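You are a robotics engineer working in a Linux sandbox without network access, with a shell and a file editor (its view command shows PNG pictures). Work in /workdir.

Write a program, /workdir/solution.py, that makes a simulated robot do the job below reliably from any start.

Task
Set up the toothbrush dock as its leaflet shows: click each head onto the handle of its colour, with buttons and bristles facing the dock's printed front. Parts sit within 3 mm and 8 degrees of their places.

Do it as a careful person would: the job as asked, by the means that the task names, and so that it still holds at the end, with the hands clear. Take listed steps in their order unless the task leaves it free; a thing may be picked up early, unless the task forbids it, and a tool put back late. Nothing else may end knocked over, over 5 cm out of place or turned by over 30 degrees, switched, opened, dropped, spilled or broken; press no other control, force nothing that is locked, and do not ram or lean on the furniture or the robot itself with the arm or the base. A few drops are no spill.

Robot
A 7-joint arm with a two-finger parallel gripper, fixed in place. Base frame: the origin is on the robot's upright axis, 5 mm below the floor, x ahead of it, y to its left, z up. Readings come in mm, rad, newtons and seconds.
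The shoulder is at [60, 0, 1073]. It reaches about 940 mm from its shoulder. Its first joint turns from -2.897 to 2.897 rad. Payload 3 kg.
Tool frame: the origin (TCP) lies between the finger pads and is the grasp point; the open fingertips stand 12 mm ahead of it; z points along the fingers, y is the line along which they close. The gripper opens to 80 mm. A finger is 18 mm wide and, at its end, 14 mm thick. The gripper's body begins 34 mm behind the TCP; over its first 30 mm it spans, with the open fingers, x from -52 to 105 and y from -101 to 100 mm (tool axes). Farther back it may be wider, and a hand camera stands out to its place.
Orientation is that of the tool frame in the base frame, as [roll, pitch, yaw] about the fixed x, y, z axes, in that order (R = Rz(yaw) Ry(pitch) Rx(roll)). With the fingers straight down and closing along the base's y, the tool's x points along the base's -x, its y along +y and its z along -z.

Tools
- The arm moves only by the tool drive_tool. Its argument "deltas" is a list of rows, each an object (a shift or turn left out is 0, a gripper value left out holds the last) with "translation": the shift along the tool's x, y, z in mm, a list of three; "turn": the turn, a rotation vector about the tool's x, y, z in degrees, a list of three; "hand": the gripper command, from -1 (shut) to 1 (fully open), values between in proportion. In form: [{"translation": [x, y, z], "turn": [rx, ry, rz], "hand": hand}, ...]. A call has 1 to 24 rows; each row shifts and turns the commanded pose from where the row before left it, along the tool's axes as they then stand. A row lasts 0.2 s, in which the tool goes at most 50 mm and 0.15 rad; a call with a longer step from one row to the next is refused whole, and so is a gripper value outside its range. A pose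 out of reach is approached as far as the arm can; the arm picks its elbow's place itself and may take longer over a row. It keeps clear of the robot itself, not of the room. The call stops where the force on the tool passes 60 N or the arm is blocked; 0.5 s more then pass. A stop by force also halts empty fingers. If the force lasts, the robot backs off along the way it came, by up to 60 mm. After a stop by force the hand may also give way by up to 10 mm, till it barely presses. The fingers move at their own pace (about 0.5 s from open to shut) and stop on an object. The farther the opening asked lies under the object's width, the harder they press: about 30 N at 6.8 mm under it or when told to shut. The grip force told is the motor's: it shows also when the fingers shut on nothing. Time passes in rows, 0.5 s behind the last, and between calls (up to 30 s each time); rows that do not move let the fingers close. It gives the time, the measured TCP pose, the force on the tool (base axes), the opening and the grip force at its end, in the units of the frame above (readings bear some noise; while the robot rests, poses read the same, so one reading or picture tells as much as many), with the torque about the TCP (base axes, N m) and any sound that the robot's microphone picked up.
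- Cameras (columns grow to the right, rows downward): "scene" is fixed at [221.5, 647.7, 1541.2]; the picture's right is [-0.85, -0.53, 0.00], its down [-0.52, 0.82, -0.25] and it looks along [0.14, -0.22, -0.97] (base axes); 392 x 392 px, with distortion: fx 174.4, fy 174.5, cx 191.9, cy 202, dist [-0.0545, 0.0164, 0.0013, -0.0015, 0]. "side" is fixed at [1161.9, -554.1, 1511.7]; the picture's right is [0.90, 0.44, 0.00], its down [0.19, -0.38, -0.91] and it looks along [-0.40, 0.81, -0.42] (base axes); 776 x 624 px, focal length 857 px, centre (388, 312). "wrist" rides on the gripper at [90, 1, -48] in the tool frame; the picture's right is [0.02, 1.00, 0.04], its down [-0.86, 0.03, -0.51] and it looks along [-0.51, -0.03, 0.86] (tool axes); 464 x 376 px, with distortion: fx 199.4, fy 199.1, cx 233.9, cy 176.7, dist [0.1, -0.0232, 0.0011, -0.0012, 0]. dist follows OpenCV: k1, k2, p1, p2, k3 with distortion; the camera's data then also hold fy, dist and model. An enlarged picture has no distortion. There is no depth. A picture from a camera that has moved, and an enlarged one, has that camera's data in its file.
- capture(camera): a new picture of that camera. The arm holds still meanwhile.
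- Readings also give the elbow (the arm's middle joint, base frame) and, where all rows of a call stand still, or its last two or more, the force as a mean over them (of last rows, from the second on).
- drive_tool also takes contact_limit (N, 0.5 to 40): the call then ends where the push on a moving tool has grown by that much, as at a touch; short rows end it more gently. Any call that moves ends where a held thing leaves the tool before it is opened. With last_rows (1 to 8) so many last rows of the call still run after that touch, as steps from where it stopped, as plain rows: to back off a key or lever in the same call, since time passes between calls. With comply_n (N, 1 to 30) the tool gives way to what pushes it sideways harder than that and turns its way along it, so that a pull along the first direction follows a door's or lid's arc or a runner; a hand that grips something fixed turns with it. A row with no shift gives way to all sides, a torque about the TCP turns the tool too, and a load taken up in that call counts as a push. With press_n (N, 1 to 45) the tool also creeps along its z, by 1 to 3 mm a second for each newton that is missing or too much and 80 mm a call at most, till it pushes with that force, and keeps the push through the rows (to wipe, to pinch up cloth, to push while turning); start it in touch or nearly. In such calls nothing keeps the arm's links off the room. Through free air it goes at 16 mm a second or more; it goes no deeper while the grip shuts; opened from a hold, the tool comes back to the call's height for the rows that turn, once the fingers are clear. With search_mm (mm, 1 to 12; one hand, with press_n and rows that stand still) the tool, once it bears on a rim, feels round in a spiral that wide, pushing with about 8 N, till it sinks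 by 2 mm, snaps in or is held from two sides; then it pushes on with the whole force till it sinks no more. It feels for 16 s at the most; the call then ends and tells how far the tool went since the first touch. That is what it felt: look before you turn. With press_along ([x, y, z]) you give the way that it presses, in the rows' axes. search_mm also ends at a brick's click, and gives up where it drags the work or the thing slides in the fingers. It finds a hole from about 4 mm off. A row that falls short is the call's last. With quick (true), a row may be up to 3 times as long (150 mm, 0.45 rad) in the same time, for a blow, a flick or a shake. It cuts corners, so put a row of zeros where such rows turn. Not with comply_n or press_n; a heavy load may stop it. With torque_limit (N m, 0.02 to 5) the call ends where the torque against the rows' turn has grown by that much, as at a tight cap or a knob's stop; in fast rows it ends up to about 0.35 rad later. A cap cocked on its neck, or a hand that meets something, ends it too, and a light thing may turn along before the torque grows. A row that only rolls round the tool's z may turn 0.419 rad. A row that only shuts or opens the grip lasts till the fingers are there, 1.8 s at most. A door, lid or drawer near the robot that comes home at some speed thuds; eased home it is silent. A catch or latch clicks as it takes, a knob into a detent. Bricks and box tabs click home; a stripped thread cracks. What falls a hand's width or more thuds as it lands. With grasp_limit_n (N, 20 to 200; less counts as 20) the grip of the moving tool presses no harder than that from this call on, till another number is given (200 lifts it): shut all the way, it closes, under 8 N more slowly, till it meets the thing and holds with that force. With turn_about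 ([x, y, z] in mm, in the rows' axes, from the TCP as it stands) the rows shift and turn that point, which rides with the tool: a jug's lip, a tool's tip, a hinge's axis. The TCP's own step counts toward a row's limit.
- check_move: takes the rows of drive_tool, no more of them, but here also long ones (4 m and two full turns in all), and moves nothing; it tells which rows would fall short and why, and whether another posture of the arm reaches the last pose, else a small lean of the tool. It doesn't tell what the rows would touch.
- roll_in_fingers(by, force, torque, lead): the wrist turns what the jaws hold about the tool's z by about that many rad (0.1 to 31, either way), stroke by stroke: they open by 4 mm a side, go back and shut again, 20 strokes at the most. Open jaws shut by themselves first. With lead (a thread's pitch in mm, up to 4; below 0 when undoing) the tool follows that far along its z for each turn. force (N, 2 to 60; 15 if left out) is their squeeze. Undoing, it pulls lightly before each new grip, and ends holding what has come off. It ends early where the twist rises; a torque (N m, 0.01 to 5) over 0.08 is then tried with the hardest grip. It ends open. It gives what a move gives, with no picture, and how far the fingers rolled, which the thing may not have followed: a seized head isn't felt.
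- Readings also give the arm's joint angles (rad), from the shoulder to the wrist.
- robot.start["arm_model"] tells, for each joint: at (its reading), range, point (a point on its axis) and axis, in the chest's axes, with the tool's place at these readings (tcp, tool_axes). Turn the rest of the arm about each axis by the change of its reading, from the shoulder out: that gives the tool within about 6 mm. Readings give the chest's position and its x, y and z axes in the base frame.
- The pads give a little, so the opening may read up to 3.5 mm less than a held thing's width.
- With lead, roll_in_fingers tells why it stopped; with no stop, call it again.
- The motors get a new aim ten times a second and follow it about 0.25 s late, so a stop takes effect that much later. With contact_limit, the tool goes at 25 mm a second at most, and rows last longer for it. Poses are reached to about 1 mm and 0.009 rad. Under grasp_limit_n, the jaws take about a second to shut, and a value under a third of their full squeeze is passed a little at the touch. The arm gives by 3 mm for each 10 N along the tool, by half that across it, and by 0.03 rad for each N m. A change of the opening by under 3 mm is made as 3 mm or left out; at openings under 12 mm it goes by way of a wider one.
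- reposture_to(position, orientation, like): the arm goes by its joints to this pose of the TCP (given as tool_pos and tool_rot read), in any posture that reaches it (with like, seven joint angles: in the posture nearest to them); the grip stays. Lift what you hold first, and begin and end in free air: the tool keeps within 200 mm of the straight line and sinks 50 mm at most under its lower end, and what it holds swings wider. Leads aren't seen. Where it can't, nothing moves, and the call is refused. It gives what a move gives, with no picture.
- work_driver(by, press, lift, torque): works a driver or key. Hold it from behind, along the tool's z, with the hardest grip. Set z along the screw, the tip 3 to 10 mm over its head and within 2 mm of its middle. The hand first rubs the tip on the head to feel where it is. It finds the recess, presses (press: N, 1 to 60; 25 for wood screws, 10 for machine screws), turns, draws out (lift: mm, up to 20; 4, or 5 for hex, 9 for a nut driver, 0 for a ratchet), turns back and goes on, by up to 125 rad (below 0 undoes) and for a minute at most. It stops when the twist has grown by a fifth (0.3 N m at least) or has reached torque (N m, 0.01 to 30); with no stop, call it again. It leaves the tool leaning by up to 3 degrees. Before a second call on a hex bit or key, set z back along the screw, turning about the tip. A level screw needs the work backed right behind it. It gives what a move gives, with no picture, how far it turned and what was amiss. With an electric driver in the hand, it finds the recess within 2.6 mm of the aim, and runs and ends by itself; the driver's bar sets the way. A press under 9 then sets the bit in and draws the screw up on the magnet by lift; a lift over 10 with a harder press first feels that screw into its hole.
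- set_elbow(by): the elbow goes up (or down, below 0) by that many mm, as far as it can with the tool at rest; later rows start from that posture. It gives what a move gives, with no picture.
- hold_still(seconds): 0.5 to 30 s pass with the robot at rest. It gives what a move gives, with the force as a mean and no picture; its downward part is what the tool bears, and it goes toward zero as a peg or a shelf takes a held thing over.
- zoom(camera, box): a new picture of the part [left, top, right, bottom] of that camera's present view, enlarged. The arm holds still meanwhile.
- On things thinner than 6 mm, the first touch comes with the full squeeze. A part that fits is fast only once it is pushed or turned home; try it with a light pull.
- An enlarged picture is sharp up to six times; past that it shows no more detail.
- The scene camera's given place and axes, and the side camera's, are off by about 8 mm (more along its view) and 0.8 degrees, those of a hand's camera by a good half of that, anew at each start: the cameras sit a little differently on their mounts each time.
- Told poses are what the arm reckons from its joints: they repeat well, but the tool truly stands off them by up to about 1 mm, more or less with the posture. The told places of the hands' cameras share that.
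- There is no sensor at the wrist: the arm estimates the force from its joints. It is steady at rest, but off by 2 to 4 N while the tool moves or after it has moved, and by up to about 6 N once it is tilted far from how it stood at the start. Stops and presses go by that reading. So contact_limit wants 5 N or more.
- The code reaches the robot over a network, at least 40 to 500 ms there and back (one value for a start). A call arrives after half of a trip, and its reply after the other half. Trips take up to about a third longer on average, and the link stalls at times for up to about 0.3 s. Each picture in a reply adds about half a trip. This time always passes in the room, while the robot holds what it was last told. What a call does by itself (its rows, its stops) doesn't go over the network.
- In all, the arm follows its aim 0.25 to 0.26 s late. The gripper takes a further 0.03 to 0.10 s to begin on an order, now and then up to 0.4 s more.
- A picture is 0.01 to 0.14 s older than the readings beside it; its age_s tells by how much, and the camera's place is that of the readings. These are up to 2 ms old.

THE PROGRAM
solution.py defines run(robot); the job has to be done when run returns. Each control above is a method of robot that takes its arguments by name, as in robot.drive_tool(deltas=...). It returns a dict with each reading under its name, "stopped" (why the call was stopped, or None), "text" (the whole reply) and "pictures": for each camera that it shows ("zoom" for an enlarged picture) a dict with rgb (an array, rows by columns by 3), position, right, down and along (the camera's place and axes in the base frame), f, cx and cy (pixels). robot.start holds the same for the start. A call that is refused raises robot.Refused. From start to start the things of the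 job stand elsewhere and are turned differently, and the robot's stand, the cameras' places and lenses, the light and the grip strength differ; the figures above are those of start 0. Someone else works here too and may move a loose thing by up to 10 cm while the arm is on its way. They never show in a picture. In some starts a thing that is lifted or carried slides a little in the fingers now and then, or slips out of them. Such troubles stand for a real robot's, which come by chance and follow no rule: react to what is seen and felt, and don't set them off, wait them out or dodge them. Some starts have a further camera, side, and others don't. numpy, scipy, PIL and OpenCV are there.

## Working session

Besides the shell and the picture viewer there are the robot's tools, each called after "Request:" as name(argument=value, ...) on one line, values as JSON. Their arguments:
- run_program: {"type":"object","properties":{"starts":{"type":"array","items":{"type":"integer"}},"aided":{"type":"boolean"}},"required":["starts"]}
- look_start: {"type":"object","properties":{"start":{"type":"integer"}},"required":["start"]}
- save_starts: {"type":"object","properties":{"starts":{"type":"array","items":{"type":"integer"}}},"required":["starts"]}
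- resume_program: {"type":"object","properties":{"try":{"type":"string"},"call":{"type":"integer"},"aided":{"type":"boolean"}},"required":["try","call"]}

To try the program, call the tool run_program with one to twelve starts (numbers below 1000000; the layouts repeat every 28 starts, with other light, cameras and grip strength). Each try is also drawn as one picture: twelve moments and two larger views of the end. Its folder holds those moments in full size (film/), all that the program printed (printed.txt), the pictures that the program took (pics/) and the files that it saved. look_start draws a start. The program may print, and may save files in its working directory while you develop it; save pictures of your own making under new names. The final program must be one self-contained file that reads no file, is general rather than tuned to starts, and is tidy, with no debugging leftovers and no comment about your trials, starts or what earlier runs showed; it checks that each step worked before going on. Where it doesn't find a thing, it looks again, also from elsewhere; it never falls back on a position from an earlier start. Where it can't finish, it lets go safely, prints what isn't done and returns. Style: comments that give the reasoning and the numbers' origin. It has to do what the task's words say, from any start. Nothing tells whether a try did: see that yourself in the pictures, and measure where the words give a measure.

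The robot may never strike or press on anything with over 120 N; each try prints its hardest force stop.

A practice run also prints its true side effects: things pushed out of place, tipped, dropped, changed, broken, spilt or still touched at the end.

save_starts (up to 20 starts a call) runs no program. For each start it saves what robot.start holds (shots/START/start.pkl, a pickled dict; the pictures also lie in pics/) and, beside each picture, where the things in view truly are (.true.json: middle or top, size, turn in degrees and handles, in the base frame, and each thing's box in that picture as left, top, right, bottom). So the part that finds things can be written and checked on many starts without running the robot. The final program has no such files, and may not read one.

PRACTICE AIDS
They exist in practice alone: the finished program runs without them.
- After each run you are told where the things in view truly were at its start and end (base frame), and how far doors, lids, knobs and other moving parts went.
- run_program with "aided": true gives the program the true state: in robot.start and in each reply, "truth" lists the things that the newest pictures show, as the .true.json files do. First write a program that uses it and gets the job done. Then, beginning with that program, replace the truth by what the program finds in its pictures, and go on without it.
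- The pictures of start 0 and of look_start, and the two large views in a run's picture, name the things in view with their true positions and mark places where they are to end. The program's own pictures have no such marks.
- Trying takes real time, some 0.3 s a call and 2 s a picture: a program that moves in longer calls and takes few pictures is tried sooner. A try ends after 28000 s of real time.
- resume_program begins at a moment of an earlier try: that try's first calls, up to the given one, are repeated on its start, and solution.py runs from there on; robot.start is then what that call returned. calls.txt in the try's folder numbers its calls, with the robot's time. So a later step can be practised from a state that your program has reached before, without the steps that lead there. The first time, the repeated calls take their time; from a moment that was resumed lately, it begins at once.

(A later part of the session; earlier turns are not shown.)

```bash
cd /workdir && cat src/s60_scene.py src/xfault.py src/xdebug.py; tail -2 solution.py
```

```text
# ----------------------------------------------------------------------------
# The scene: what stands where
# ----------------------------------------------------------------------------

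# (side, slant, distance) of views that together show a thing from all round.
ALL_ROUND = [(-60, 35, 280), (20, 35, 280), (100, 35, 280), (180, 25, 280)]


class Scene:
    def __init__(self, arm, parts):
        self.arm, self.eye, self.parts = arm, Eye(arm), parts
        self.dock, self.measured = None, False
        self.clouds, self.clutter = [], np.zeros((0, 3))
        self.stands = []    # the tray's pegs and rings
        self.homes = []    # where parts stood on the tray, whose floor is flat between them

    def bodies(self, *but):
        return [body for body in (self.dock, *self.parts) if body.T is not None and body not in but]

    def room(self, *but):
        return Room(self.arm, self.dock.T[2, 3], self.bodies(self.arm.held, *but) + self.stands, self.clutter)

    def place(self, spot, yaw=0):
        return self.dock.T @ standing(np.multiply(spot, self.dock.scale), yaw)

    def on_dock(self, part):
        return floor_at(self.dock.own(part.T[:3, 3])) == PLATE

    def docked(self):
        return list(filter(self.on_dock, self.bodies(self.dock, self.arm.held)))

    def is_loose(self, part):
        """Whether it can be lifted without taking something else along."""
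        return not (part.clicked or any(other.clicked and other.base is part for other in self.parts)
                    or (part.under and self.sits(part.under)))

    def spots(self, part):
        """The part's rests on the dock, then the three places on the tray that have most room."""
        homes, spots = np.array(self.homes), list(self.dock.at(part.rests))
        if len(homes) > 4:
            grid = np.median(homes, 0) + list(itertools.product(range(-150, 151, 10), range(-150, 151, 10), [0]))
            grid = grid[Delaunay(homes[:, :2]).find_simplex(grid[:, :2]) >= 0]
            for spot in grid[np.argsort(-cKDTree(self.room(part).cloud[:, :2]).query(grid[:, :2])[0])]:
                if len(spots) < len(part.rests) + 3 and all(norm(spot - other) > 45 for other in spots):
                    spots.append(spot)
        return np.array(spots)

    def aloft(self, bearing, tilt=0):
        """A hand pose in front of the counter, as high as its tallest things, with the upper arm upright."""
        return standing(self.arm.shoulder, bearing) @ hand_pose((420 + 2 * tilt, 0, 110), 0, tilt)

    def travel(self, T):
        """Takes the hand to T round all that is known. Tells whether T was within reach."""
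        arm, room = self.arm, self.room()
        for again in (False, True):
            if arm.wound_up() and (again or not arm.held):    # a part goes out over the floor only at need
                if arm.drive(room.route(self.aloft(np.clip(arm.bearing(arm.T[:3, 3]), -60, 60)))):
                    arm.unwind()
            arrived = arm.drive(room.route(T))
            if arm.reply['stopped']:
                raise Trouble(f"a move ended early ({arm.reply['stopped']})")
            if arrived or not arm.wound_up():
                break
        return arrived

    def face(self, place, side, slant, distance, steps=()):
        """Turns the camera on a place, from `side` degrees off the dock's front, if it can."""
        T = self.eye.stance(place, heading(self.dock.T[:3, 1]) + side, slant, distance, self.room(), steps)
        return T is not None and (self.travel(T) or norm((self.arm.T - T)[:3, 3]) < 30)

    def circle(self, place, radius, stances):
        return [self.eye.round_about(place, radius) for stance in stances if self.face(place, *stance)]

    def sidesteps(self, place):
        """Views for a relief, from high over the counter's front."""
        steps = [(0, 0, 0), (50, 0, 20), (0, 45, 0), (-40, 0, -15), (0, -60, 0)]
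        if not any(self.face(place, side, 35, 380, steps) for side in (0, -30, 30)):
            return []
        middle = self.arm.aim
        views = [self.eye.round_about(place, 300) for step in steps if self.arm.move(middle @ pose(step))]
        return views if len(views) > 3 else []

    def add_clutter(self, *clouds):
        """Keeps the points that stand high and belong to no known body, each as a column.

        False matches lie thinly, so they are weeded out of each cloud before they can add up."""
        floor = self.dock.T[2, 3] + 32    # the hand's body seldom comes lower
        self.clouds += [thinned(cloud[cloud[:, 2] > floor], 5) for cloud in clouds]
        self.clouds = [cloud[apart(cloud, self.bodies(), 22)] for cloud in self.clouds]
        points = np.concatenate([cloud[cKDTree(cloud).query_ball_point(cloud, 22, return_length=True) >= 18]
                                 for cloud in self.clouds])
        columns = (points[:, None] - np.outer(np.arange(0, 400, 8), UP)).reshape(-1, 3)
        self.clutter = thinned(columns[columns[:, 2] > floor], 8)

    def spot_dock(self, scale=1.0):
        """Sweeps the hand camera round, beginning where the fixed camera is aimed."""
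        arm, fixed = self.arm, self.arm.robot.start['pictures']['scene']
        first = arm.bearing(np.add(fixed['position'], np.multiply(fixed['along'], 700)))
        go = self.travel if self.dock else arm.move
        for tilt, swing in itertools.product((10, 25), (0, -25, 25, -50, 50, -80, 80)):
            if go(self.aloft(first + swing, tilt)):
                score, dock = find_dock(self.eye.view(), scale)
                if score > SEEN:
                    return dock
        raise Trouble('the dock was not found')

    def measure(self):
        """Finds the dock and what stands round it, and calibrates the camera on the way."""
        self.dock = self.spot_dock()
        sets = [views for views in (self.sidesteps(self.dock.at((x, 0, 110))) for x in (-130, 130)) if views]
        far = [view for views in sets for view in views[::2]]
        self.eye.mount, self.dock = calibrate(far, self.dock)
        self.map(sets)
        near = self.circle(self.dock.at((-15, 0, 30)), 160,
                           [(0, 50, 280), (-70, 30, 230), (0, 20, 200), (80, 30, 230), (170, 30, 230)])
        self.eye.mount, self.dock = calibrate(far[::2] + near, self.dock)
        note('cal', deg(self.eye.mount), self.dock.T[:3, 3], self.dock.scale, len(near))  #D
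        self.map(sets)
        for part in self.parts:
            part.scale = self.dock.scale
        self.measured = True

    def map(self, sets):
        for view in itertools.chain(*sets):
            view.T = view.told @ self.eye.mount
        self.clouds = []
        self.add_clutter(*(relief(views)[0] for views in sets))

    def follow_dock(self):
        """Measures the dock anew, and looks round for it if it is gone from its place."""
        for _ in range(2):
            views = self.circle(self.dock.at((0, 0, 50)), 190, [(-35, 30, 280), (30, 30, 280)])
            others = self.bodies(self.dock)
            found = fit(self.dock, views, others, (9, 9, 0, 0, 0, 0.05, 0), (9, 5, 3, 1.5, 0.8))
            note('dock anew', agreement(found, views, others), found.T[:3, 3])  #D
            if agreement(found, views, others) > SEEN:
                self.move_dock(found)
                return self.review(views, self.docked())
            found = self.spot_dock(self.dock.scale)
            found.T[2, 3] = self.dock.T[2, 3]
            self.move_dock(found)
        raise Trouble('the dock could not be measured')

    def move_dock(self, dock):
        """Takes over a new pose of the dock; what stands on it goes along."""
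        for part in self.docked():
            part.T = dock.T @ inverse(self.dock.T) @ part.T
        self.dock = dock

    def lose(self, part):
        part.last, part.T, part.checked = part.T[:3, 3], None, False

    def review(self, views, parts):
        """Notes which of these parts are gone: the views should show them, and do not."""
        for part in parts:
            if not (part.under and self.sits(part.under)):
                met, total = tally(part, views, self.bodies(part), 3.5)
                note(' review', part.name, met / (total + 1e-6), total) if met < 0.7 * total else 0  #D
                if met < 0.4 * (total - 70):    # a sliver may be hidden by something unknown
                    self.lose(part)

    def missing(self):
        """Tall before short, so that a handle is not taken for the head of its colour."""
        return sorted((part for part in self.parts if part.T is None),
                      key=lambda part: (not part.paint, -part.shape.high[2]))

    def seek(self):
        """Looks for what is missing: where it was last, round what turns up, then along the counter."""
        places = [part.last for part in self.missing() if part.last is not None]
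        places += list(self.dock.at([(x, y, 0) for y in (30, 250, -110) for x in (-390, -620, -150, 150, 400)]))
        while places and self.missing():
            found = self.look_round(np.r_[places.pop(0)[:2], self.dock.T[2, 3] + 70])
            if found:
                places.insert(0, np.mean([part.middle() for part in found], 0))

    def look_round(self, place):
        """Gives the missing parts that it finds round this place."""
        views = self.sidesteps(place)
        if not views:
            return []
        # What falls may knock its neighbours over.
        self.review(views[::2], [part for part in self.bodies(self.dock) if norm(part.middle() - place) < 270])
        missing = self.missing()
        cloud = relief(views)
        self.add_clutter(cloud[0])
        cloud = within(cloud, place, 270)    # farther out, few of the views show a thing
        found = self.identify(missing, cloud, views[::2])
        if found:
            middle, radius = cv2.minEnclosingCircle(np.float32([part.middle()[:2] for part in found]))
            close = self.circle(np.r_[middle, self.dock.T[2, 3] + 55], radius + 75, ALL_ROUND)
            found = self.identify(missing, cloud, views[:1] + close)
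            fresh = [part for part in found if part.last is None and not self.on_dock(part)]
            self.stands += [Body(part.stand, part.T, part.scale) for part in fresh if part.stand]
            self.homes += [part.T[:3, 3] for part in fresh]
        for part in self.missing():
            if part.last is not None or len(self.missing()) < 3:    # else this is just the wrong place
                self.identify_fallen(part, cloud, views[::2])
        self.add_clutter()
        return [part for part in missing if part.T is not None]

    def identify(self, parts, cloud, views):
        for part in parts:
            score, found = find_standing(part, cloud, views, self.bodies(part), self.dock)
            part.T = found.T if score > SEEN + 0.05 else None
            note('found', part.name, len(views), score, found and err(found))  #D
        return [part for part in parts if part.T is not None]

    def identify_fallen(self, part, cloud, views):
        """A first match from afar only tells where to take a closer look."""
        if not part.paint and part.last is not None:    # much is as pale as the cover, but a box does not roll far
            cloud = within(cloud, part.last, 180)
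        score, found = find_fallen(part, cloud, views, self.bodies(), self.dock)
        note('fallen?', part.name, score, found and err(found))  #D
        if score > SEEN - 0.15:
            size = part.shape.high[2]
            views = self.circle(found.middle(), size / 2 + 45, ALL_ROUND) + views[:1]
            score, found = find_fallen(part, within(cloud, found.middle(), size), views, self.bodies(), self.dock)
            note('fallen!', part.name, len(views), score, found and err(found))  #D
            if score > SEEN + 0.05:
                if not part.paint and part.last is not None:
                    found = toppled(found, part.last)
                part.T = found.T if lean(found.T) > 4 else standing(found.T[:3, 3], heading(found.T[:3, 0]))
                self.ground(part)

    def ground(self, part):
        """Raises a part that was measured to lie a little inside the dock or the counter."""
        points = self.dock.own(part.cloud())
        level = PLATE * np.all(abs(points[:, :2]) < DOCK.high[:2] - 4, 1)
        part.T = shifted(part.T, UP * np.clip(np.max(level - points[:, 2]) * part.scale, 0, 3))

    def off_seat(self, part):
        """By how many mm and degrees a part is off its place on the dock."""
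        T = inverse(self.place(part.seat)) @ part.T
        middle = (0, 0, part.shape.high[2] / 2)
        turned = abs(wrap(heading(T[:3, 0]), part.period)) if part.period >= 180 else 0
        return norm(carry(T, middle) - middle), max(turned, lean(T))

    def sits(self, part):
        """The task allows 3 mm and 8 degrees. A part has to keep well within that at first, which
        leaves room for the measuring error; after that it is left alone up to the limit."""
        return part.T is not None and np.all(np.less(self.off_seat(part), (3, 7) if part.checked else (2.2, 5)))

    def inspect(self, parts):
        """Measures these parts afresh from the dock's front. Tells whether all of them sit well."""
        corners = np.concatenate([part.corners() for part in parts])
        corners = np.r_[corners, self.dock.at([(-65, -45, PLATE), (100, 40, PLATE)])]
        middle = (corners.min(0) + corners.max(0)) / 2
        views = list(itertools.islice((self.eye.view(corners) for side in (-40, 10, 45, -15)
                                       if self.face(middle, side, 45, 260)), 2))
        dock = fit(self.dock, views, self.bodies(self.dock), (2, 2, 2, 0, 0, 0.005, 0), (3, 1.5, 0.8))
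        if agreement(dock, views, self.bodies(self.dock)) < SEEN - 0.1:
            raise Trouble('the dock is not seen at its place')
        for view in views:    # the dock cannot have risen, so that much is the camera's error
            view.T = shifted(view.T, UP * (self.dock.T - dock.T)[2, 3])
        dock.T[2, 3] = self.dock.T[2, 3]
        self.move_dock(dock)
        for part in parts:
            others = self.bodies(part)
            found = fit(part, views, others, (2, 2, 4, 0.03, 0.03, 0.1, 0), (5, 3, 1.5, 0.8))
            score = likeness(found, views, others)
            if part.period == 360:
                other_score, other = best_fit(spun(found), views, others, (1, 1, 1, 0.01, 0.01, 0.2, 0), 3)
                score, found = (other_score, other) if other_score > score + 0.05 else (score, found)
            note('inspect', part.name, len(views), score, *self.off_seat(found), err(found))  #D
            part.T = found.T
            if score < SEEN - 0.1:
                self.lose(part)
            part.checked = self.sits(part)
        return all(part.checked for part in parts)




# ---- fault injection: every part in DROPS is dropped so many times somewhere between its home and its seat
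import random
_travel=Scene.travel
FAULT={'armed':None,'rng':None}
def travel(self,T):
    arm=self.arm
    if arm.held and FAULT['armed'] is arm.held:
        FAULT['armed']=None
        way=self.room().route(T); k=FAULT['rng'].randrange(len(way)+1)
        arm.drive(way[:k]); note('DROP',arm.held.name,k,len(way),self.dock.own(arm.held.T[:3,3]))
        arm.jaws(arm.width+12); arm.jaws(0); arm.robot.hold_still(seconds=2)
        raise Trouble('the held thing left the tool')
    return _travel(self,T)
Scene.travel=travel
def seek(self):
    places=[part.last for part in self.missing() if part.last is not None]
    if not places: return _seek(self)
    places+=list(self.dock.at([(-390,30,0),(-150,30,0)]))
    while places and self.missing(): self.look_round(np.r_[places.pop(0)[:2],self.dock.T[2,3]+70])
    for p in self.missing(): note('RESULT gone',p.name); self.parts.remove(p)
_seek=Scene.seek; Scene.seek=seek
_do=Job.do
def do(self):
    s=self.scene; rng=FAULT['rng']=random.Random(int(self.arm.robot.start['pictures']['wrist']['rgb'].sum()))
    self.take_stock(); order=list(self.parts); s.parts=list(order); home={p:p.T for p in order}
    for part in order:
        k=DROPS.get(part.name.split()[-1],0)
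        for i in range(max(k,1)):
            if k<0 or part not in s.parts or part.clicked or part.base and not s.sits(part.base): break
            self.steps=[[part]]; FAULT['armed']=part if k else None; n=DEBUG['n']
            try:
                if i:
                    c,g,T=s.room(part).best_move(self.takes(part),[standing(home[part][:3,3],y) for y in range(0,360,30)])
                    try: self.take(part,g); self.put(T)
                    except Trouble: self.back_off()
                else: stock=self.take_stock; self.take_stock=lambda: setattr(self,'take_stock',stock)
                _do(self); note('RESULT ok',part.name,bool(k),DEBUG['n']-n)
            except Trouble as e:
                note('RESULT FAIL',part.name,bool(k),e)
                try: self.let_go()
                except Trouble as e: note('RESULT letgo',e)
                if self.arm.held: return
                for p in list(s.parts):
                    if p.T is not None and (p is part or lean(p.T)>25): s.stands.append(Body(p.shape,p.T,p.scale)); s.parts.remove(p)
Job.do=do


# ---- dev only
import pickle,time,traceback
np.set_printoptions(precision=2,suppress=True,linewidth=200)
DEBUG={'truth':[],'t':0,'n':0,'pics':[],'q':[]}
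def note(*a):
    f=lambda x: f'{x:.2f}' if isinstance(x,(float,np.floating)) else '['+' '.join(f'{y:.1f}' for y in x)+']' if isinstance(x,np.ndarray) and x.ndim==1 else str(x)
    with open('log.txt','a') as o: print(DEBUG['n'],*map(f,a),file=o)
def deg(T): return untwist(T)*[1,1,1,57.3,57.3,57.3]
NAMES={'cover':'clear brush cover','floss box':'floss box','toothpaste tube':'toothpaste tube','cup':'rinse cup','teal handle':'teal toothbrush handle','pink handle':'pink toothbrush handle','teal head':'teal brush head','pink head':'pink brush head'}
def err(p):
    c=[t for t in DEBUG['truth'] if t['name']==NAMES.get(p.name,'yellow brush head')]
    if not c: return p.T[:3,3]
    t=min(c,key=lambda t:norm(t['centre']-p.middle())); return 'err %.1f %.1f %.1f yaw %.0f tilt %.0f/%s'%(*(p.middle()-t['centre']),wrap(heading(p.T[:3,0])-t.get('yaw',0),p.period),lean(p.T),t.get('tilt'))
def gripinfo(g): return np.r_[wrap(heading(g.T[:3,1])-90),np.degrees(np.arctan2(-g.T[2,0],-g.T[2,2])),carry(g.T,[0,0,3])]
def heard(arm): return ''
LAST={}
class Spy:
    def __init__(s,r): s.r=r; s.start=r.start; s.Refused=r.Refused
    def __getattr__(s,k):
        def f(**a):
            r=getattr(s.r,k)(**a); DEBUG['n']+=1
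            if r.get('pictures') and 'truth' in r:
                DEBUG['truth']=r['truth']; h=DEBUG['job'].arm.held
                for t in r['truth']:
                    if 'centre' not in t: continue
                    L=LAST.setdefault(t['name'],[]); c=np.array(t['centre'],float); d=min([norm(c-x) for x in L],default=0)
                    mine=h and NAMES.get(h.name,'yellow brush head')==t['name'] or any(p.T is not None and NAMES.get(p.name,'yellow brush head')==t['name'] and norm(p.middle()-c)<4 for p in DEBUG['job'].parts)
                    if d>1.5 and not mine and not('yellow' in t['name'] and len(L)<2): note('MOVED',t['name'],d,L[-1],c,t.get('yaw'),t.get('tilt'),'tcp',DEBUG['job'].arm.T[:3,3])
                    if d>1.5 or not L: L.append(c)
            if 'joint angles' in r: DEBUG['q'].append((DEBUG['n'],r['joint angles'],r['tool_pos'],r['tool_rot'],r['elbow'],r['width']))
            if k=='zoom': DEBUG['pics'].append((DEBUG['n'],DEBUG['job'].arm.T,DEBUG['job'].arm.width,[p.T for p in DEBUG['job'].parts],r.get('truth')))
            odd=[l for l in r['text'].split('\n') if k=='drive_tool' and l.split(':')[0] not in('t','tool_pos','tool_rot','force','moment','width','finger_force','joint angles','elbow','chest position','chest axes','mean force','stops so far',"joints allow a turn about the tool's z of")]
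            odd=[l for l in odd if not l.startswith('stopped')]
            if r['stopped'] or odd: note('!!',r['stopped'],odd)
            return r
        return f
_run=run
def run(robot):
    t0=time.time()
    try: _run(Spy(robot))
    except Exception: note(traceback.format_exc()); print('EXC',traceback.format_exc()[-300:])
    j=DEBUG['job']; note('end',time.time()-t0,time.process_time(),len(DEBUG['pics']))
    d=j.scene.dock
    pickle.dump(dict(q=DEBUG['q'],pics=DEBUG['pics'],mount=j.eye.mount,dock=d and (d.T,d.scale),clutter=j.scene.clutter,start=robot.start),open('data.pkl','wb'))
Job.do=do
DROPS=dict(head=1,cover=3,tube=1,box=1,cup=1,handle=1)
```

```bash
cd /workdir && cat src/s10_core.py src/s20_shape.py src/s25_models.py src/s30_view.py src/s35_find.py
```

```text
import contextlib
import copy
import dataclasses
import functools
import itertools

import cv2
import numpy as np
from scipy.spatial import Delaunay, cKDTree
from scipy.spatial.transform import Rotation

UP = np.array([0.0, 0.0, 1.0])


# ----------------------------------------------------------------------------
# Poses: 4 x 4 matrices, in mm
# ----------------------------------------------------------------------------

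def pose(place=(0, 0, 0), axes=None):
    T = np.eye(4)
    T[:3, 3] = place
    if axes is not None:
        T[:3, :3] = axes
    return T


def turn(axis, degrees):
    return pose(axes=Rotation.from_euler(axis, degrees, degrees=True).as_matrix())


def standing(place, yaw):
    return pose(place) @ turn('z', yaw)


def twist(six):
    """The pose given by a shift and a rotation vector."""
    return pose(six[:3], Rotation.from_rotvec(six[3:6]).as_matrix())


def untwist(T):
    return np.r_[T[:3, 3], Rotation.from_matrix(T[:3, :3]).as_rotvec()]


def inverse(T):
    return pose(-T[:3, :3].T @ T[:3, 3], T[:3, :3].T)


def carry(T, points):
    return np.asarray(points, float) @ T[:3, :3].T + T[:3, 3]


def shifted(T, shift):
    return pose(shift) @ T


def heading(vector):
    return np.degrees(np.arctan2(vector[1], vector[0]))


def wrap(degrees, period=360.0):
    return (degrees + period / 2) % period - period / 2


def lean(T):
    """Degrees between a pose's z and the upright."""
    return np.degrees(np.arccos(np.clip(T[2, 2], -1, 1)))


def norm(vectors):
    return np.linalg.norm(vectors, axis=-1)


def unit(vectors):
    return vectors / np.maximum(norm(vectors), 1e-9)[..., None]


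# ----------------------------------------------------------------------------
# Shapes: skins stretched over rings of points
# ----------------------------------------------------------------------------

def oval(rx, ry, z, count=32):
    angle = np.arange(count) * 2 * np.pi / count
    return np.c_[rx * np.cos(angle), ry * np.sin(angle), np.full(count, float(z))]


def oblong(hx, hy, z, corner=0.0):
    """A rectangle by its half sizes, with corners of the given radius."""
    steps = (0, 30, 60, 90) if corner else (0,)
    return np.array([[sx * (hx - corner) + corner * np.cos(np.radians(90 * k + a)),
                      sy * (hy - corner) + corner * np.sin(np.radians(90 * k + a)), z]
                     for k, (sx, sy) in enumerate(((1, 1), (-1, 1), (-1, -1), (1, -1)))
                     for a in steps])


def lathe(profile, at=(0, 0, 0), count=32):
    """Rings of a round thing from (radius, height) pairs: up the outside, then inward."""
    return np.array([oval(r, r, z, count) for r, z in profile]) + at


def block(profile, at=(0, 0, 0)):
    return np.array([oblong(*level) for level in profile]) + at


def spread_over(quad, spacing=3.0):
    a, b, c, d = quad
    across, along = (int(max(norm(u), norm(v)) / spacing) + 2 for u, v in ((b - a, c - d), (d - a, c - b)))
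    return np.linspace(np.linspace(a, b, across), np.linspace(d, c, across), along).reshape(-1, 3)


def thinned(points, cell):
    return points[np.unique(np.round(points / cell), axis=0, return_index=True)[1]]


class Shape:
    """Skins, each (paint, rings), kept as faces that hide things and as points on edges.

    A paint, one for the skin or one for each ring, tells what an edge has to look like: a plastic's
    colour ends there, or something 'light' does, or 'any' change will do, or it is 'unused'."""

    def __init__(self, *skins, spacing=1.5, creases=False, front=()):
        self.front = np.reshape(front, (-1, 3))    # points on the white mark that tells the front
        quads, marks = [], []
        for paint, rings in skins:
            ahead = np.roll(rings, -1, axis=1)
            normal = unit(np.cross(ahead[1:] - rings[:-1], rings[1:] - ahead[:-1]))
            quads.append(np.stack([rings[:-1], ahead[:-1], ahead[1:], rings[1:]], 2).reshape(-1, 4, 3))
            # Past an open end there is no face; the end itself is a border of the paint.
            nothing = np.zeros_like(normal[:1])
            below, above = np.r_[nothing, normal], np.r_[normal, nothing]
            outward = below + above
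            outward[0], outward[-1] = rings[0] - rings[1], rings[-1] - rings[-2]
            beside = np.roll(normal, 1, axis=1)
            paints = np.repeat(np.full(len(rings), paint, object), rings.shape[1])
            for edges in ((rings, ahead, below, above, outward),
                          (rings[:-1], rings[1:], beside, normal, beside + normal)):
                a, b, one, other, out = (e.reshape(-1, 3) for e in edges)
                count = np.ceil(norm(b - a) / spacing - 0.05).astype(int)
                k = np.repeat(np.arange(len(a)), count)
                share = (np.arange(len(k)) - (np.cumsum(count) - count)[k] + 0.5) / count[k]
                marks.append((a[k] + share[:, None] * (b - a)[k], unit(b - a)[k], one[k], other[k],
                              unit(out)[k], paints[k]))
        self.quads = np.concatenate(quads)
        self.points, self.along, self.one, self.other, self.outward, self.paint = (
            np.concatenate(column) for column in zip(*marks))
        self.crease = (np.sum(self.one * self.other, 1) < 0.5) & creases
        self.low, self.high = self.points.min(0), self.points.max(0)
        cloud = np.concatenate([self.points, *map(spread_over, self.quads)])
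        self.cloud = thinned(cloud[np.argsort(-np.max(abs(cloud[:, :2]) / self.high[:2], 1), kind='stable')], 3)    # outer walls first

    def outline(self, eye):
        """Indices of the edge points that show as a contour from eye (own frame)."""
        sight = eye - self.points
        one, other = np.sum(sight * self.one, 1) > 0, np.sum(sight * self.other, 1) > 0
        return np.flatnonzero((one != other) | (one & self.crease))


class Body:
    """A shape at a pose and a scale."""

    def __init__(self, shape, T=None, scale=1.0):
        self.shape, self.T, self.scale = shape, T, scale

    def at(self, points):
        return carry(self.T, np.asarray(points, float) * self.scale)

    def own(self, points):
        return carry(inverse(self.T), points) / self.scale

    def moved(self, T, growth=0.0):
        twin = copy.copy(self)
        twin.T, twin.scale = T, self.scale * (1 + growth)
        return twin

    def on_origin(self, T):
        """The body turned as T is, resting on the level z = 0 with its middle over the origin."""
        turned = self.moved(T)
        return self.moved(shifted(T, -np.r_[turned.middle()[:2], turned.cloud()[:, 2].min()]))

    def cloud(self):
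        return self.at(self.shape.cloud)

    def middle(self):
        return self.at((self.shape.low + self.shape.high) / 2)

    def corners(self):
        return self.at(list(itertools.product(*zip(self.shape.low, self.shape.high))))


# ----------------------------------------------------------------------------
# The product, measured from enlarged pictures for a dock 310 mm long. The whole
# set shares one scale, which is measured anew in each run. Every frame has its
# origin under the thing's middle, z up, and the front toward -y.
# ----------------------------------------------------------------------------

PLATE = 20.0       # the dock's top
TRAY_FLOOR = 4.0   # the tray's floor over the counter


def collar(x, y, inner, outer, top, foot=PLATE):
    return lathe([(outer, foot), (outer, top - 0.6), (outer - 0.6, top), (inner + 0.6, top),
                  (inner, top - 0.6), (inner, foot)], (x, y, 0), 48)


def facing_front(profile, height):
    """Rings of a round thing whose axis points to the front at this height."""
    return carry(pose((0, 0, height)) @ turn('x', 90), lathe(profile, count=24))


DOCK = Shape(
    ('unused', block([(155, 55, 0), (155, 55, PLATE), (0, 0, PLATE)])),
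    ('light', collar(-112, 0, 25.5, 29.5, 28)),
    ('teal', collar(-45, 10, 14.7, 19, 42)),
    ('pink', collar(10, 10, 14.7, 19, 42)),
    ('light', collar(128, -22, 13.7, 17, 34)),
    ('light', block([(23.8, 12.8, PLATE), (23.8, 12.8, 29.2), (23, 12, 30), (20.6, 9.6, 30),
                     (19.8, 8.8, 29.2), (19.8, 8.8, PLATE)], (62, -33, 0))),
    ('light', block([(24.9, 12.9, PLATE), (24.9, 12.9, 26.5), (23.9, 11.9, 28), (0, 0, 28)], (76, 24, 0))),
    *[('any', lathe([(2.35, 28), (2.35, 44), (1.2, 46), (0, 46)], (x, 24, 0), 16)) for x in (64, 88)],
    spacing=3)


def floor_at(points):
    """The height on which a thing stands at these places of the dock's frame."""
    return np.where(np.all(abs(points[..., :2]) < DOCK.high[:2], -1), PLATE, TRAY_FLOOR)


# What holds the heads, and the handles and the tube, upright on the tray.
PEG = Shape(('unused', lathe([(2.4, 0), (2.4, 18), (0, 18)], count=8)))
RING = Shape(('unused', collar(0, 0, 14.7, 18, 11, 0)), spacing=3)


def head_shape(paint):
    return Shape(
        (paint, lathe([(0, 0), (6.9, 0), (7, 24), (3.6, 42), (3.2, 55)])),
        (paint, facing_front([(0, -3.5), (5.3, -3.5), (6.5, -2), (6.5, 2.7), (0, 2.7)], 60)),
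        ('any', facing_front([(5.4, 2.7), (5.4, 9.3), (0, 9.3)], 60)),
        spacing=1, front=[(x, y, 60 + z) for x, z in ((-4.5, 0), (-3, 3.5), (0, 4.5), (3, 3.5), (4.5, 0))
                          for y in (-5.5, -8)])


def handle_shape(paint):
    return Shape(
        (paint, lathe([(0, 0), (12.5, 0), (14, 2), (14, 95), (12.5, 108), (9, 121), (8, 122), (0, 122)])),
        ('any', lathe([(2.5, 122), (2.5, 141.5), (1.2, 144), (0, 144)], count=16)),
        ('any', carry(pose((0, 0, 68)) @ turn('x', 90), block([(5, 22, 13), (5, 22, 14.6), (0, 0, 14.6)]))),
        front=[(x, -14.6, z) for x in (-3, 0, 3) for z in (52, 60, 68)])


# The cup's glossy wall mirrors what is round it, so only its rim is sure to look blue.
CUP = Shape((['blue', 'any', 'blue', 'light', 'unused', 'unused'],
             lathe([(0, 0), (23.8, 0), (28.2, 72), (26.2, 72), (22, 4), (0, 4)], count=48)))
FLOSS = Shape(('orange', block([(0.1, 0.1, 0, 0.1), (16, 5, 0, 0.5), (18.2, 7.2, 0.8, 2.2), (19, 8, 3, 3),
                                (19, 8, 41, 3), (18.2, 7.2, 43.2, 2.2), (16, 5, 44, 0.5), (0.1, 0.1, 44, 0.1)])),
              front=list(itertools.product(range(-13, 14, 2), (-8, 8), (26, 30.5))))
TUBE = Shape(('any', np.array([oval(0, 0, 0), oval(13, 13, 0), oval(13.2, 13, 20), oval(13.8, 12, 38.4)])),
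             ('green', np.array([oval(13.8, 12, 38.4), oval(16.9, 7.3, 72), oval(19.4, 2.3, 105.3)])),
             ('any', np.array([oval(19.4, 2.3, 105.3), oval(20, 1, 112), oval(0, 0, 112)])))
COVER = Shape(('clear', block([(26.4, 14.4, 79.5), (26.4, 14.4, 0), (27.9, 15.9, 0), (27.9, 15.9, 81.5), (0, 0, 81.5)])),
              creases=True)

# A finger with its pad's face at y = 0, in the tool's axes; a little oversize, since it
# serves to mask what the finger hides.
FINGER = Shape(('unused', np.array([oblong(hx, (y1 - y0) / 2, z) + (0, (y0 + y1) / 2, 0) for hx, y0, y1, z in (
    (12, 7, 27, -34), (12, 7, 27, -22), (12, 15, 27, -21.9), (10.5, 8, 17, -7.1), (10, -0.8, 16, -7),
    (10, -0.8, 16, 13), (0, 8, 8, 13))])), spacing=20)


# ----------------------------------------------------------------------------
# Pictures, and fitting shapes to their edges
# ----------------------------------------------------------------------------

# Hue, hue tolerance (degrees) and least saturation of each plastic. The tolerances
# leave room for a colour cast yet keep neighbouring hues and pale stone apart.
HUES = {'yellow': (47, 14, 0.55), 'orange': (24, 14, 0.58), 'pink': (346, 23, 0.27),
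        'teal': (178, 25, 0.38), 'blue': (218, 16, 0.38), 'green': (115, 28, 0.28)}


def tint(rgb, paint):
    """How deeply each pixel (values 0 to 255) has this plastic's hue; 1 at its least saturation."""
    hsv = cv2.cvtColor(np.float32(rgb), cv2.COLOR_RGB2HSV)
    hue, tolerance, saturation = HUES[paint]
    return (np.clip((tolerance - abs(wrap(hsv[..., 0] - hue))) / 6 + 0.5, 0, 1)
            * np.clip((hsv[..., 2] - 22) / 16, 0, 1) * hsv[..., 1] / saturation)


def pale(rgb):
    return rgb.min(-1) > 0.68 * rgb.max(-1)


def sample(image, uv):
    """Pixel values at an array (rows, columns, 2) of places."""
    uv = np.float32(uv)
    return np.concatenate([cv2.remap(image, uv[k:k + 30000], None, cv2.INTER_LINEAR,
                                     borderMode=cv2.BORDER_REPLICATE)
                           for k in range(0, len(uv), 30000)])  # remap's limit on rows


class View:
    """An enlarged (hence undistorted) picture with its camera."""

    def __init__(self, picture, mount=np.eye(4), fingers=()):
        self.rgb = cv2.GaussianBlur(np.float32(picture['rgb']), (0, 0), 0.8)
        self.size = np.array(self.rgb.shape[1::-1])
        self.white = np.percentile(self.rgb.max(2), 97)
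        self.f = picture['f']
        self.centre = np.array([picture['cx'], picture['cy']]) - 0.5  # told from the pixels' corner
        self.matrix = np.array([[self.f, 0, self.centre[0]], [0, self.f, self.centre[1]], [0, 0, 1]])
        self.told = pose(picture['position'],
                         np.c_[picture['right'], picture['down'], picture['along']])
        self.T = self.told @ mount
        self.fingers = list(fingers)
        self.masks = {}
        self.benefit = 0.0    # the worth of an edge that lacks the colour it should have

    @property
    def eye(self):
        return self.T[:3, 3]

    def project(self, points, T=None):
        local = carry(inverse(self.T if T is None else T), points)
        depth = np.maximum(local[..., 2], 1.0)
        return local[..., :2] / depth[..., None] * self.f + self.centre, depth

    def ray(self, uv):
        flat = (np.asarray(uv, float) - self.centre) / self.f
        return unit(np.concatenate([flat, np.ones_like(flat[..., :1])], -1) @ self.T[:3, :3].T)

    def on_level(self, uv, z):
        ray = self.ray(uv)
        return self.eye + ray * ((z - self.eye[2]) / ray[..., 2:])

    def inside(self, uv, border=2):
        return np.all((uv >= border) & (uv <= self.size - 1 - border), -1)

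    def mask(self, paint):
        if paint not in self.masks:
            self.masks[paint] = np.clip(4 * tint(self.rgb, paint) - 3.5, 0, 1)
        return self.masks[paint]

    def shows(self, points, bodies, slack=1.0):
        """Which points are in the picture and not over `slack` mm behind a body or finger."""
        uv, depth = self.project(points)
        seen = self.inside(uv) & (depth > 1)
        for body in [*bodies, *self.fingers]:
            box = self.project(body.corners())[0]
            near = np.flatnonzero(seen & np.all((uv >= box.min(0) - 1) & (uv <= box.max(0) + 1), 1))
            if not len(near):
                continue
            quad, far = self.project(body.at(body.shape.quads))
            one, other = quad[:, 2] - quad[:, 0], quad[:, 3] - quad[:, 1]
            facing = (one[:, 0] * other[:, 1] < one[:, 1] * other[:, 0]) & (far.min(1) > 1)
            quad, far = quad[facing], far[facing]
            low, high, (u, v) = quad.min(1), quad.max(1), uv[near].T[..., None]
            i, j = np.nonzero((u >= low[:, 0]) & (u <= high[:, 0]) & (v >= low[:, 1]) & (v <= high[:, 1]))
            for triangle in ([0, 1, 2], [0, 2, 3]):
                spokes = quad[j][:, triangle] - uv[near[i], None]
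                a, b = np.roll(spokes, -1, 1), np.roll(spokes, -2, 1)
                share = a[..., 1] * b[..., 0] - a[..., 0] * b[..., 1]
                hit = share.sum(1) / np.maximum((share / far[j][:, triangle]).sum(1), 1e-12)
                covers = np.all(share >= 0, 1) & (share.sum(1) > 1e-6) & (hit < depth[near[i]] - slack)
                seen[near[i[covers]]] = False
        return seen


class Edges:
    """A body's contour points in a view, each with the picture's edge found across it."""

    def __init__(self, view, body, others, reach):
        shape = body.shape
        k = shape.outline(body.own(view.eye))
        k = k[shape.paint[k] != 'unused']
        k = k[view.shows(body.at(shape.points[k]), [body, *others])]
        uv, depth = view.project(body.at(shape.points[k]))
        along = view.project(body.at(shape.points[k] + 0.1 * shape.along[k]))[0] - uv
        out = view.project(body.at(shape.points[k] + 0.1 * shape.outward[k]))[0] - uv
        # An edge that points at the camera crowds its points: weigh them by the length shown.
        shown = np.minimum(norm(along) * depth / view.f / 0.1, 1)
        along = unit(along)
        across = along[:, ::-1] * [1, -1]
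        across *= np.where(np.sum(across * out, 1) < 0, -1, 1)[:, None]
        offset, trust = np.zeros((2, len(k)))
        if len(k):
            half = int(np.clip(reach * view.f / np.median(depth), 2, 70))
            offset, trust = self.search(view, uv, along, across, half, shape.paint[k])
        self.view, self.index, self.across, self.shown = view, k, across, shown
        self.found = uv + offset[:, None] * across
        self.weight = trust * shown * view.inside(self.found)
        self.mm = depth / view.f

    @staticmethod
    def search(view, uv, along, across, half, paints):
        """The sub-pixel offset of the best edge on each line, and how far to trust it."""
        steps = np.arange(-half - 4, half + 5)
        line = uv[:, None] + steps[None, :, None] * across[:, None]
        stretch, grain = (4.5, 3.5) if 'clear' in paints else (1.5, 6)    # faint edges, but long and straight
        lines = [sample(view.rgb, line + side * along[:, None]) for side in np.arange(-stretch, stretch + 1, 1.5)]
        rgb = np.mean(lines, 0)
        change = np.gradient(rgb, axis=1)
        slope = norm(change)
        gate = np.ones_like(slope)
        for paint in set(paints):
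            rows = paints == paint
            if paint in HUES:    # the colour has to end there, though glancing light pales it first
                share = tint(rgb[rows], paint)
                inner = np.maximum(np.roll(share, 2, 1), np.roll(share, 4, 1))
                outer = np.minimum(np.roll(share, -2, 1), np.roll(share, -4, 1))
                gate[rows] = np.clip(2.5 * (1 - outer / (inner + 1e-6)), 0, 1) * np.clip(4 * inner - 2, 0, 1)
            elif paint == 'light':    # white on the dark plate
                gate[rows] = change[rows].sum(2) < 0
            elif paint == 'clear':    # the edge has to run the contour's way, within about 25 degrees
                gate = np.clip(3 - 5 * norm(sum(lines[:3]) - sum(lines[-3:])) / 18 / (slope + 1e-6), 0, 1)
        peak = (slope >= np.roll(slope, 1, 1)) & (slope > np.roll(slope, -1, 1)) & (abs(steps) <= half)
        strength = np.maximum(gate, view.benefit) * peak * slope / (slope + grain)    # grain makes slopes of 1 to 2
        best = np.argmax(strength * (1 - 0.4 * (steps / half) ** 2), 1).clip(1, len(steps) - 2)
        rows = np.arange(len(uv))
        a, b, c = (slope[rows, best + d] for d in (-1, 0, 1))
        fine = np.clip(0.5 * (c - a) / np.maximum(2 * b - a - c, 1e-6), -0.5, 0.5)
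        return steps[best] + fine, np.clip(2 * strength[rows, best] - 0.3, 0, 1)

    def misses(self, body, camera=None):
        """By how many mm each contour point misses its edge."""
        uv = self.view.project(body.at(body.shape.points[self.index]), camera)[0]
        return np.sum((uv - self.found) * self.across, 1) * self.mm


def solve(misses, weight, x, spread, tolerance, rounds=4):
    """Robust least squares; each x is expected to lie within its spread of zero."""
    for _ in range(rounds):
        miss = misses(x)
        slope = np.array([(misses(x + step) - miss) / 1e-3 for step in np.diag(spread) * 1e-3]).T
        # Neighbouring points share their errors, so about ten of them count as one.
        w = weight / (1 + (miss / tolerance) ** 2) ** 2 / tolerance ** 2 / 10
        normal = slope.T @ (w[:, None] * slope) + np.eye(len(x))
        x = x - spread * np.linalg.solve(normal, slope.T @ (w * miss) + x / spread)
    return x


def fit(body, views, others, spread, reaches=(4, 2, 1, 0.7), frame=None):
    """The body moved onto the edges of the views.

    spread: how far it may be off in shift (3, mm), turn (3, rad) and relative scale,
    along the axes of `frame` (by default level axes through its foot)."""
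    frame = pose(body.T[:3, 3]) if frame is None else frame
    spread = np.array(spread, float)
    free = np.flatnonzero(spread)

    def trial(x):
        full = np.zeros(7)
        full[free] = x
        return body.moved(frame @ twist(full) @ inverse(frame) @ body.T, full[6])

    def misses(x):
        moved = trial(x)
        return np.concatenate([e.misses(moved) for e in edges])

    x = np.zeros(len(free))
    for reach in reaches if views else ():
        edges = [Edges(view, trial(x), others, reach) for view in views]
        x = solve(misses, np.concatenate([e.weight for e in edges]), x, spread[free], 0.7 * reach)
    return trial(x)


def tally(body, views, others, within, counted=None):
    """How many of a body's contour points have an edge of the right kind close by, and how many show."""
    met = total = 0.0
    for view in views:
        edges = Edges(view, body, others, 1.5 * within)
        shown = edges.shown if counted is None else edges.shown * counted[edges.index]
        close = abs(edges.misses(body)) < np.maximum(within, 1.2 * edges.mm)
        met += np.sum(np.minimum(2 * edges.weight, shown) * close)
        total += np.sum(shown)
    return met, total


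def agreement(body, views, others, within=0.8):
    met, total = tally(body, views, others, within)
    return met / (total + 8)    # a handful of points proves nothing


# ----------------------------------------------------------------------------
# Finding things in pictures
# ----------------------------------------------------------------------------

SEEN = 0.55    # least agreement of a thing that is there; chance edges give up to about 0.5
SURE = 0.75    # with this much, there is no need to look for a better match


def blobs(view, paint, least=12):
    """Middles and areas of the patches of one colour, largest first."""
    mask = cv2.morphologyEx(view.mask(paint), cv2.MORPH_CLOSE, np.ones((7, 7)))    # a lit rim is too pale to count
    _, _, stats, middles = cv2.connectedComponentsWithStats(np.uint8(mask > 0.5))
    areas = stats[:, cv2.CC_STAT_AREA]
    return [(middles[k], areas[k]) for k in 1 + np.argsort(-areas[1:])[:12] if areas[k] >= least]


def find_dock(view, scale=1.0):
    """(agreement, dock) from one view, by the pair of coloured sockets.

    One view cannot tell size from distance, so the dock's scale has to be given."""
    best = (0.0, None)
    for (pink, a), (teal, b) in itertools.product(blobs(view, 'pink'), blobs(view, 'teal')):
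        rays = view.ray([pink, teal])
        gap = norm(pink - teal) / np.sqrt(max(a, b))    # 55 mm apart, about 35 mm across
        if not (0.3 < a / b < 3.3 and 0.6 < gap < 3 and rays[:, 2].max() < -0.1):
            continue
        rays /= -rays[:, 2:]
        for span, swing in itertools.product((55, 50, 60), (0, -7, 7)):    # a patch's middle is only a rough guide
            if best[0] > SURE:
                return best
            middle = view.eye + rays.mean(0) * span * scale / norm(rays[0] - rays[1])
            T = standing(middle, heading(rays[0] - rays[1]) + swing) @ pose(np.multiply((17.5, -10, -34), scale))
            dock = fit(Body(DOCK, T, scale), [view], [], (20, 20, 30, 0, 0, 0.1, 0), (8, 5, 3, 2))
            best = max(best, (agreement(dock, [view], []), dock), key=lambda found: found[0])
    return best


def calibrate(views, dock):
    """The hand camera's true seat, and the dock, such that all views agree on the dock.

    The told seat is some 5 mm and half a degree off, far more than the seats' play."""
    def trial(x):
        return twist(x[:6]), Body(DOCK, dock.T @ twist(x[6:12]), dock.scale * (1 + x[12]))

    def misses(x):
        mount, body = trial(x)
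        return np.concatenate([e.misses(body, e.view.told @ mount) for e in edges])

    edges = []
    for view in views:    # each view finds its edges by a fit of its own
        alone = fit(dock, [view], [], (10, 10, 10, 0.02, 0.02, 0.05, 0), (9, 7, 5, 3, 2, 1))
        if agreement(alone, [view], []) < 0.6:
            alone = fit(find_dock(view, dock.scale)[1] or alone, [view], [], (5, 5, 5, 0.02, 0.02, 0.02, 0))
        if agreement(alone, [view], []) > 0.6:
            edges.append(Edges(view, alone, [], 0.8))
    if len(edges) < 4:
        raise Trouble('the dock shows in too few views to calibrate the hand camera')
    x = np.zeros(13)
    spread = np.array([5, 5, 6, 0.01, 0.01, 0.01, 20, 20, 20, 0.001, 0.001, 0.1, 0.1])
    for tolerance in (10, 3, 1):
        x = solve(misses, np.concatenate([e.weight for e in edges]), x, spread, tolerance)
    return trial(x)
```

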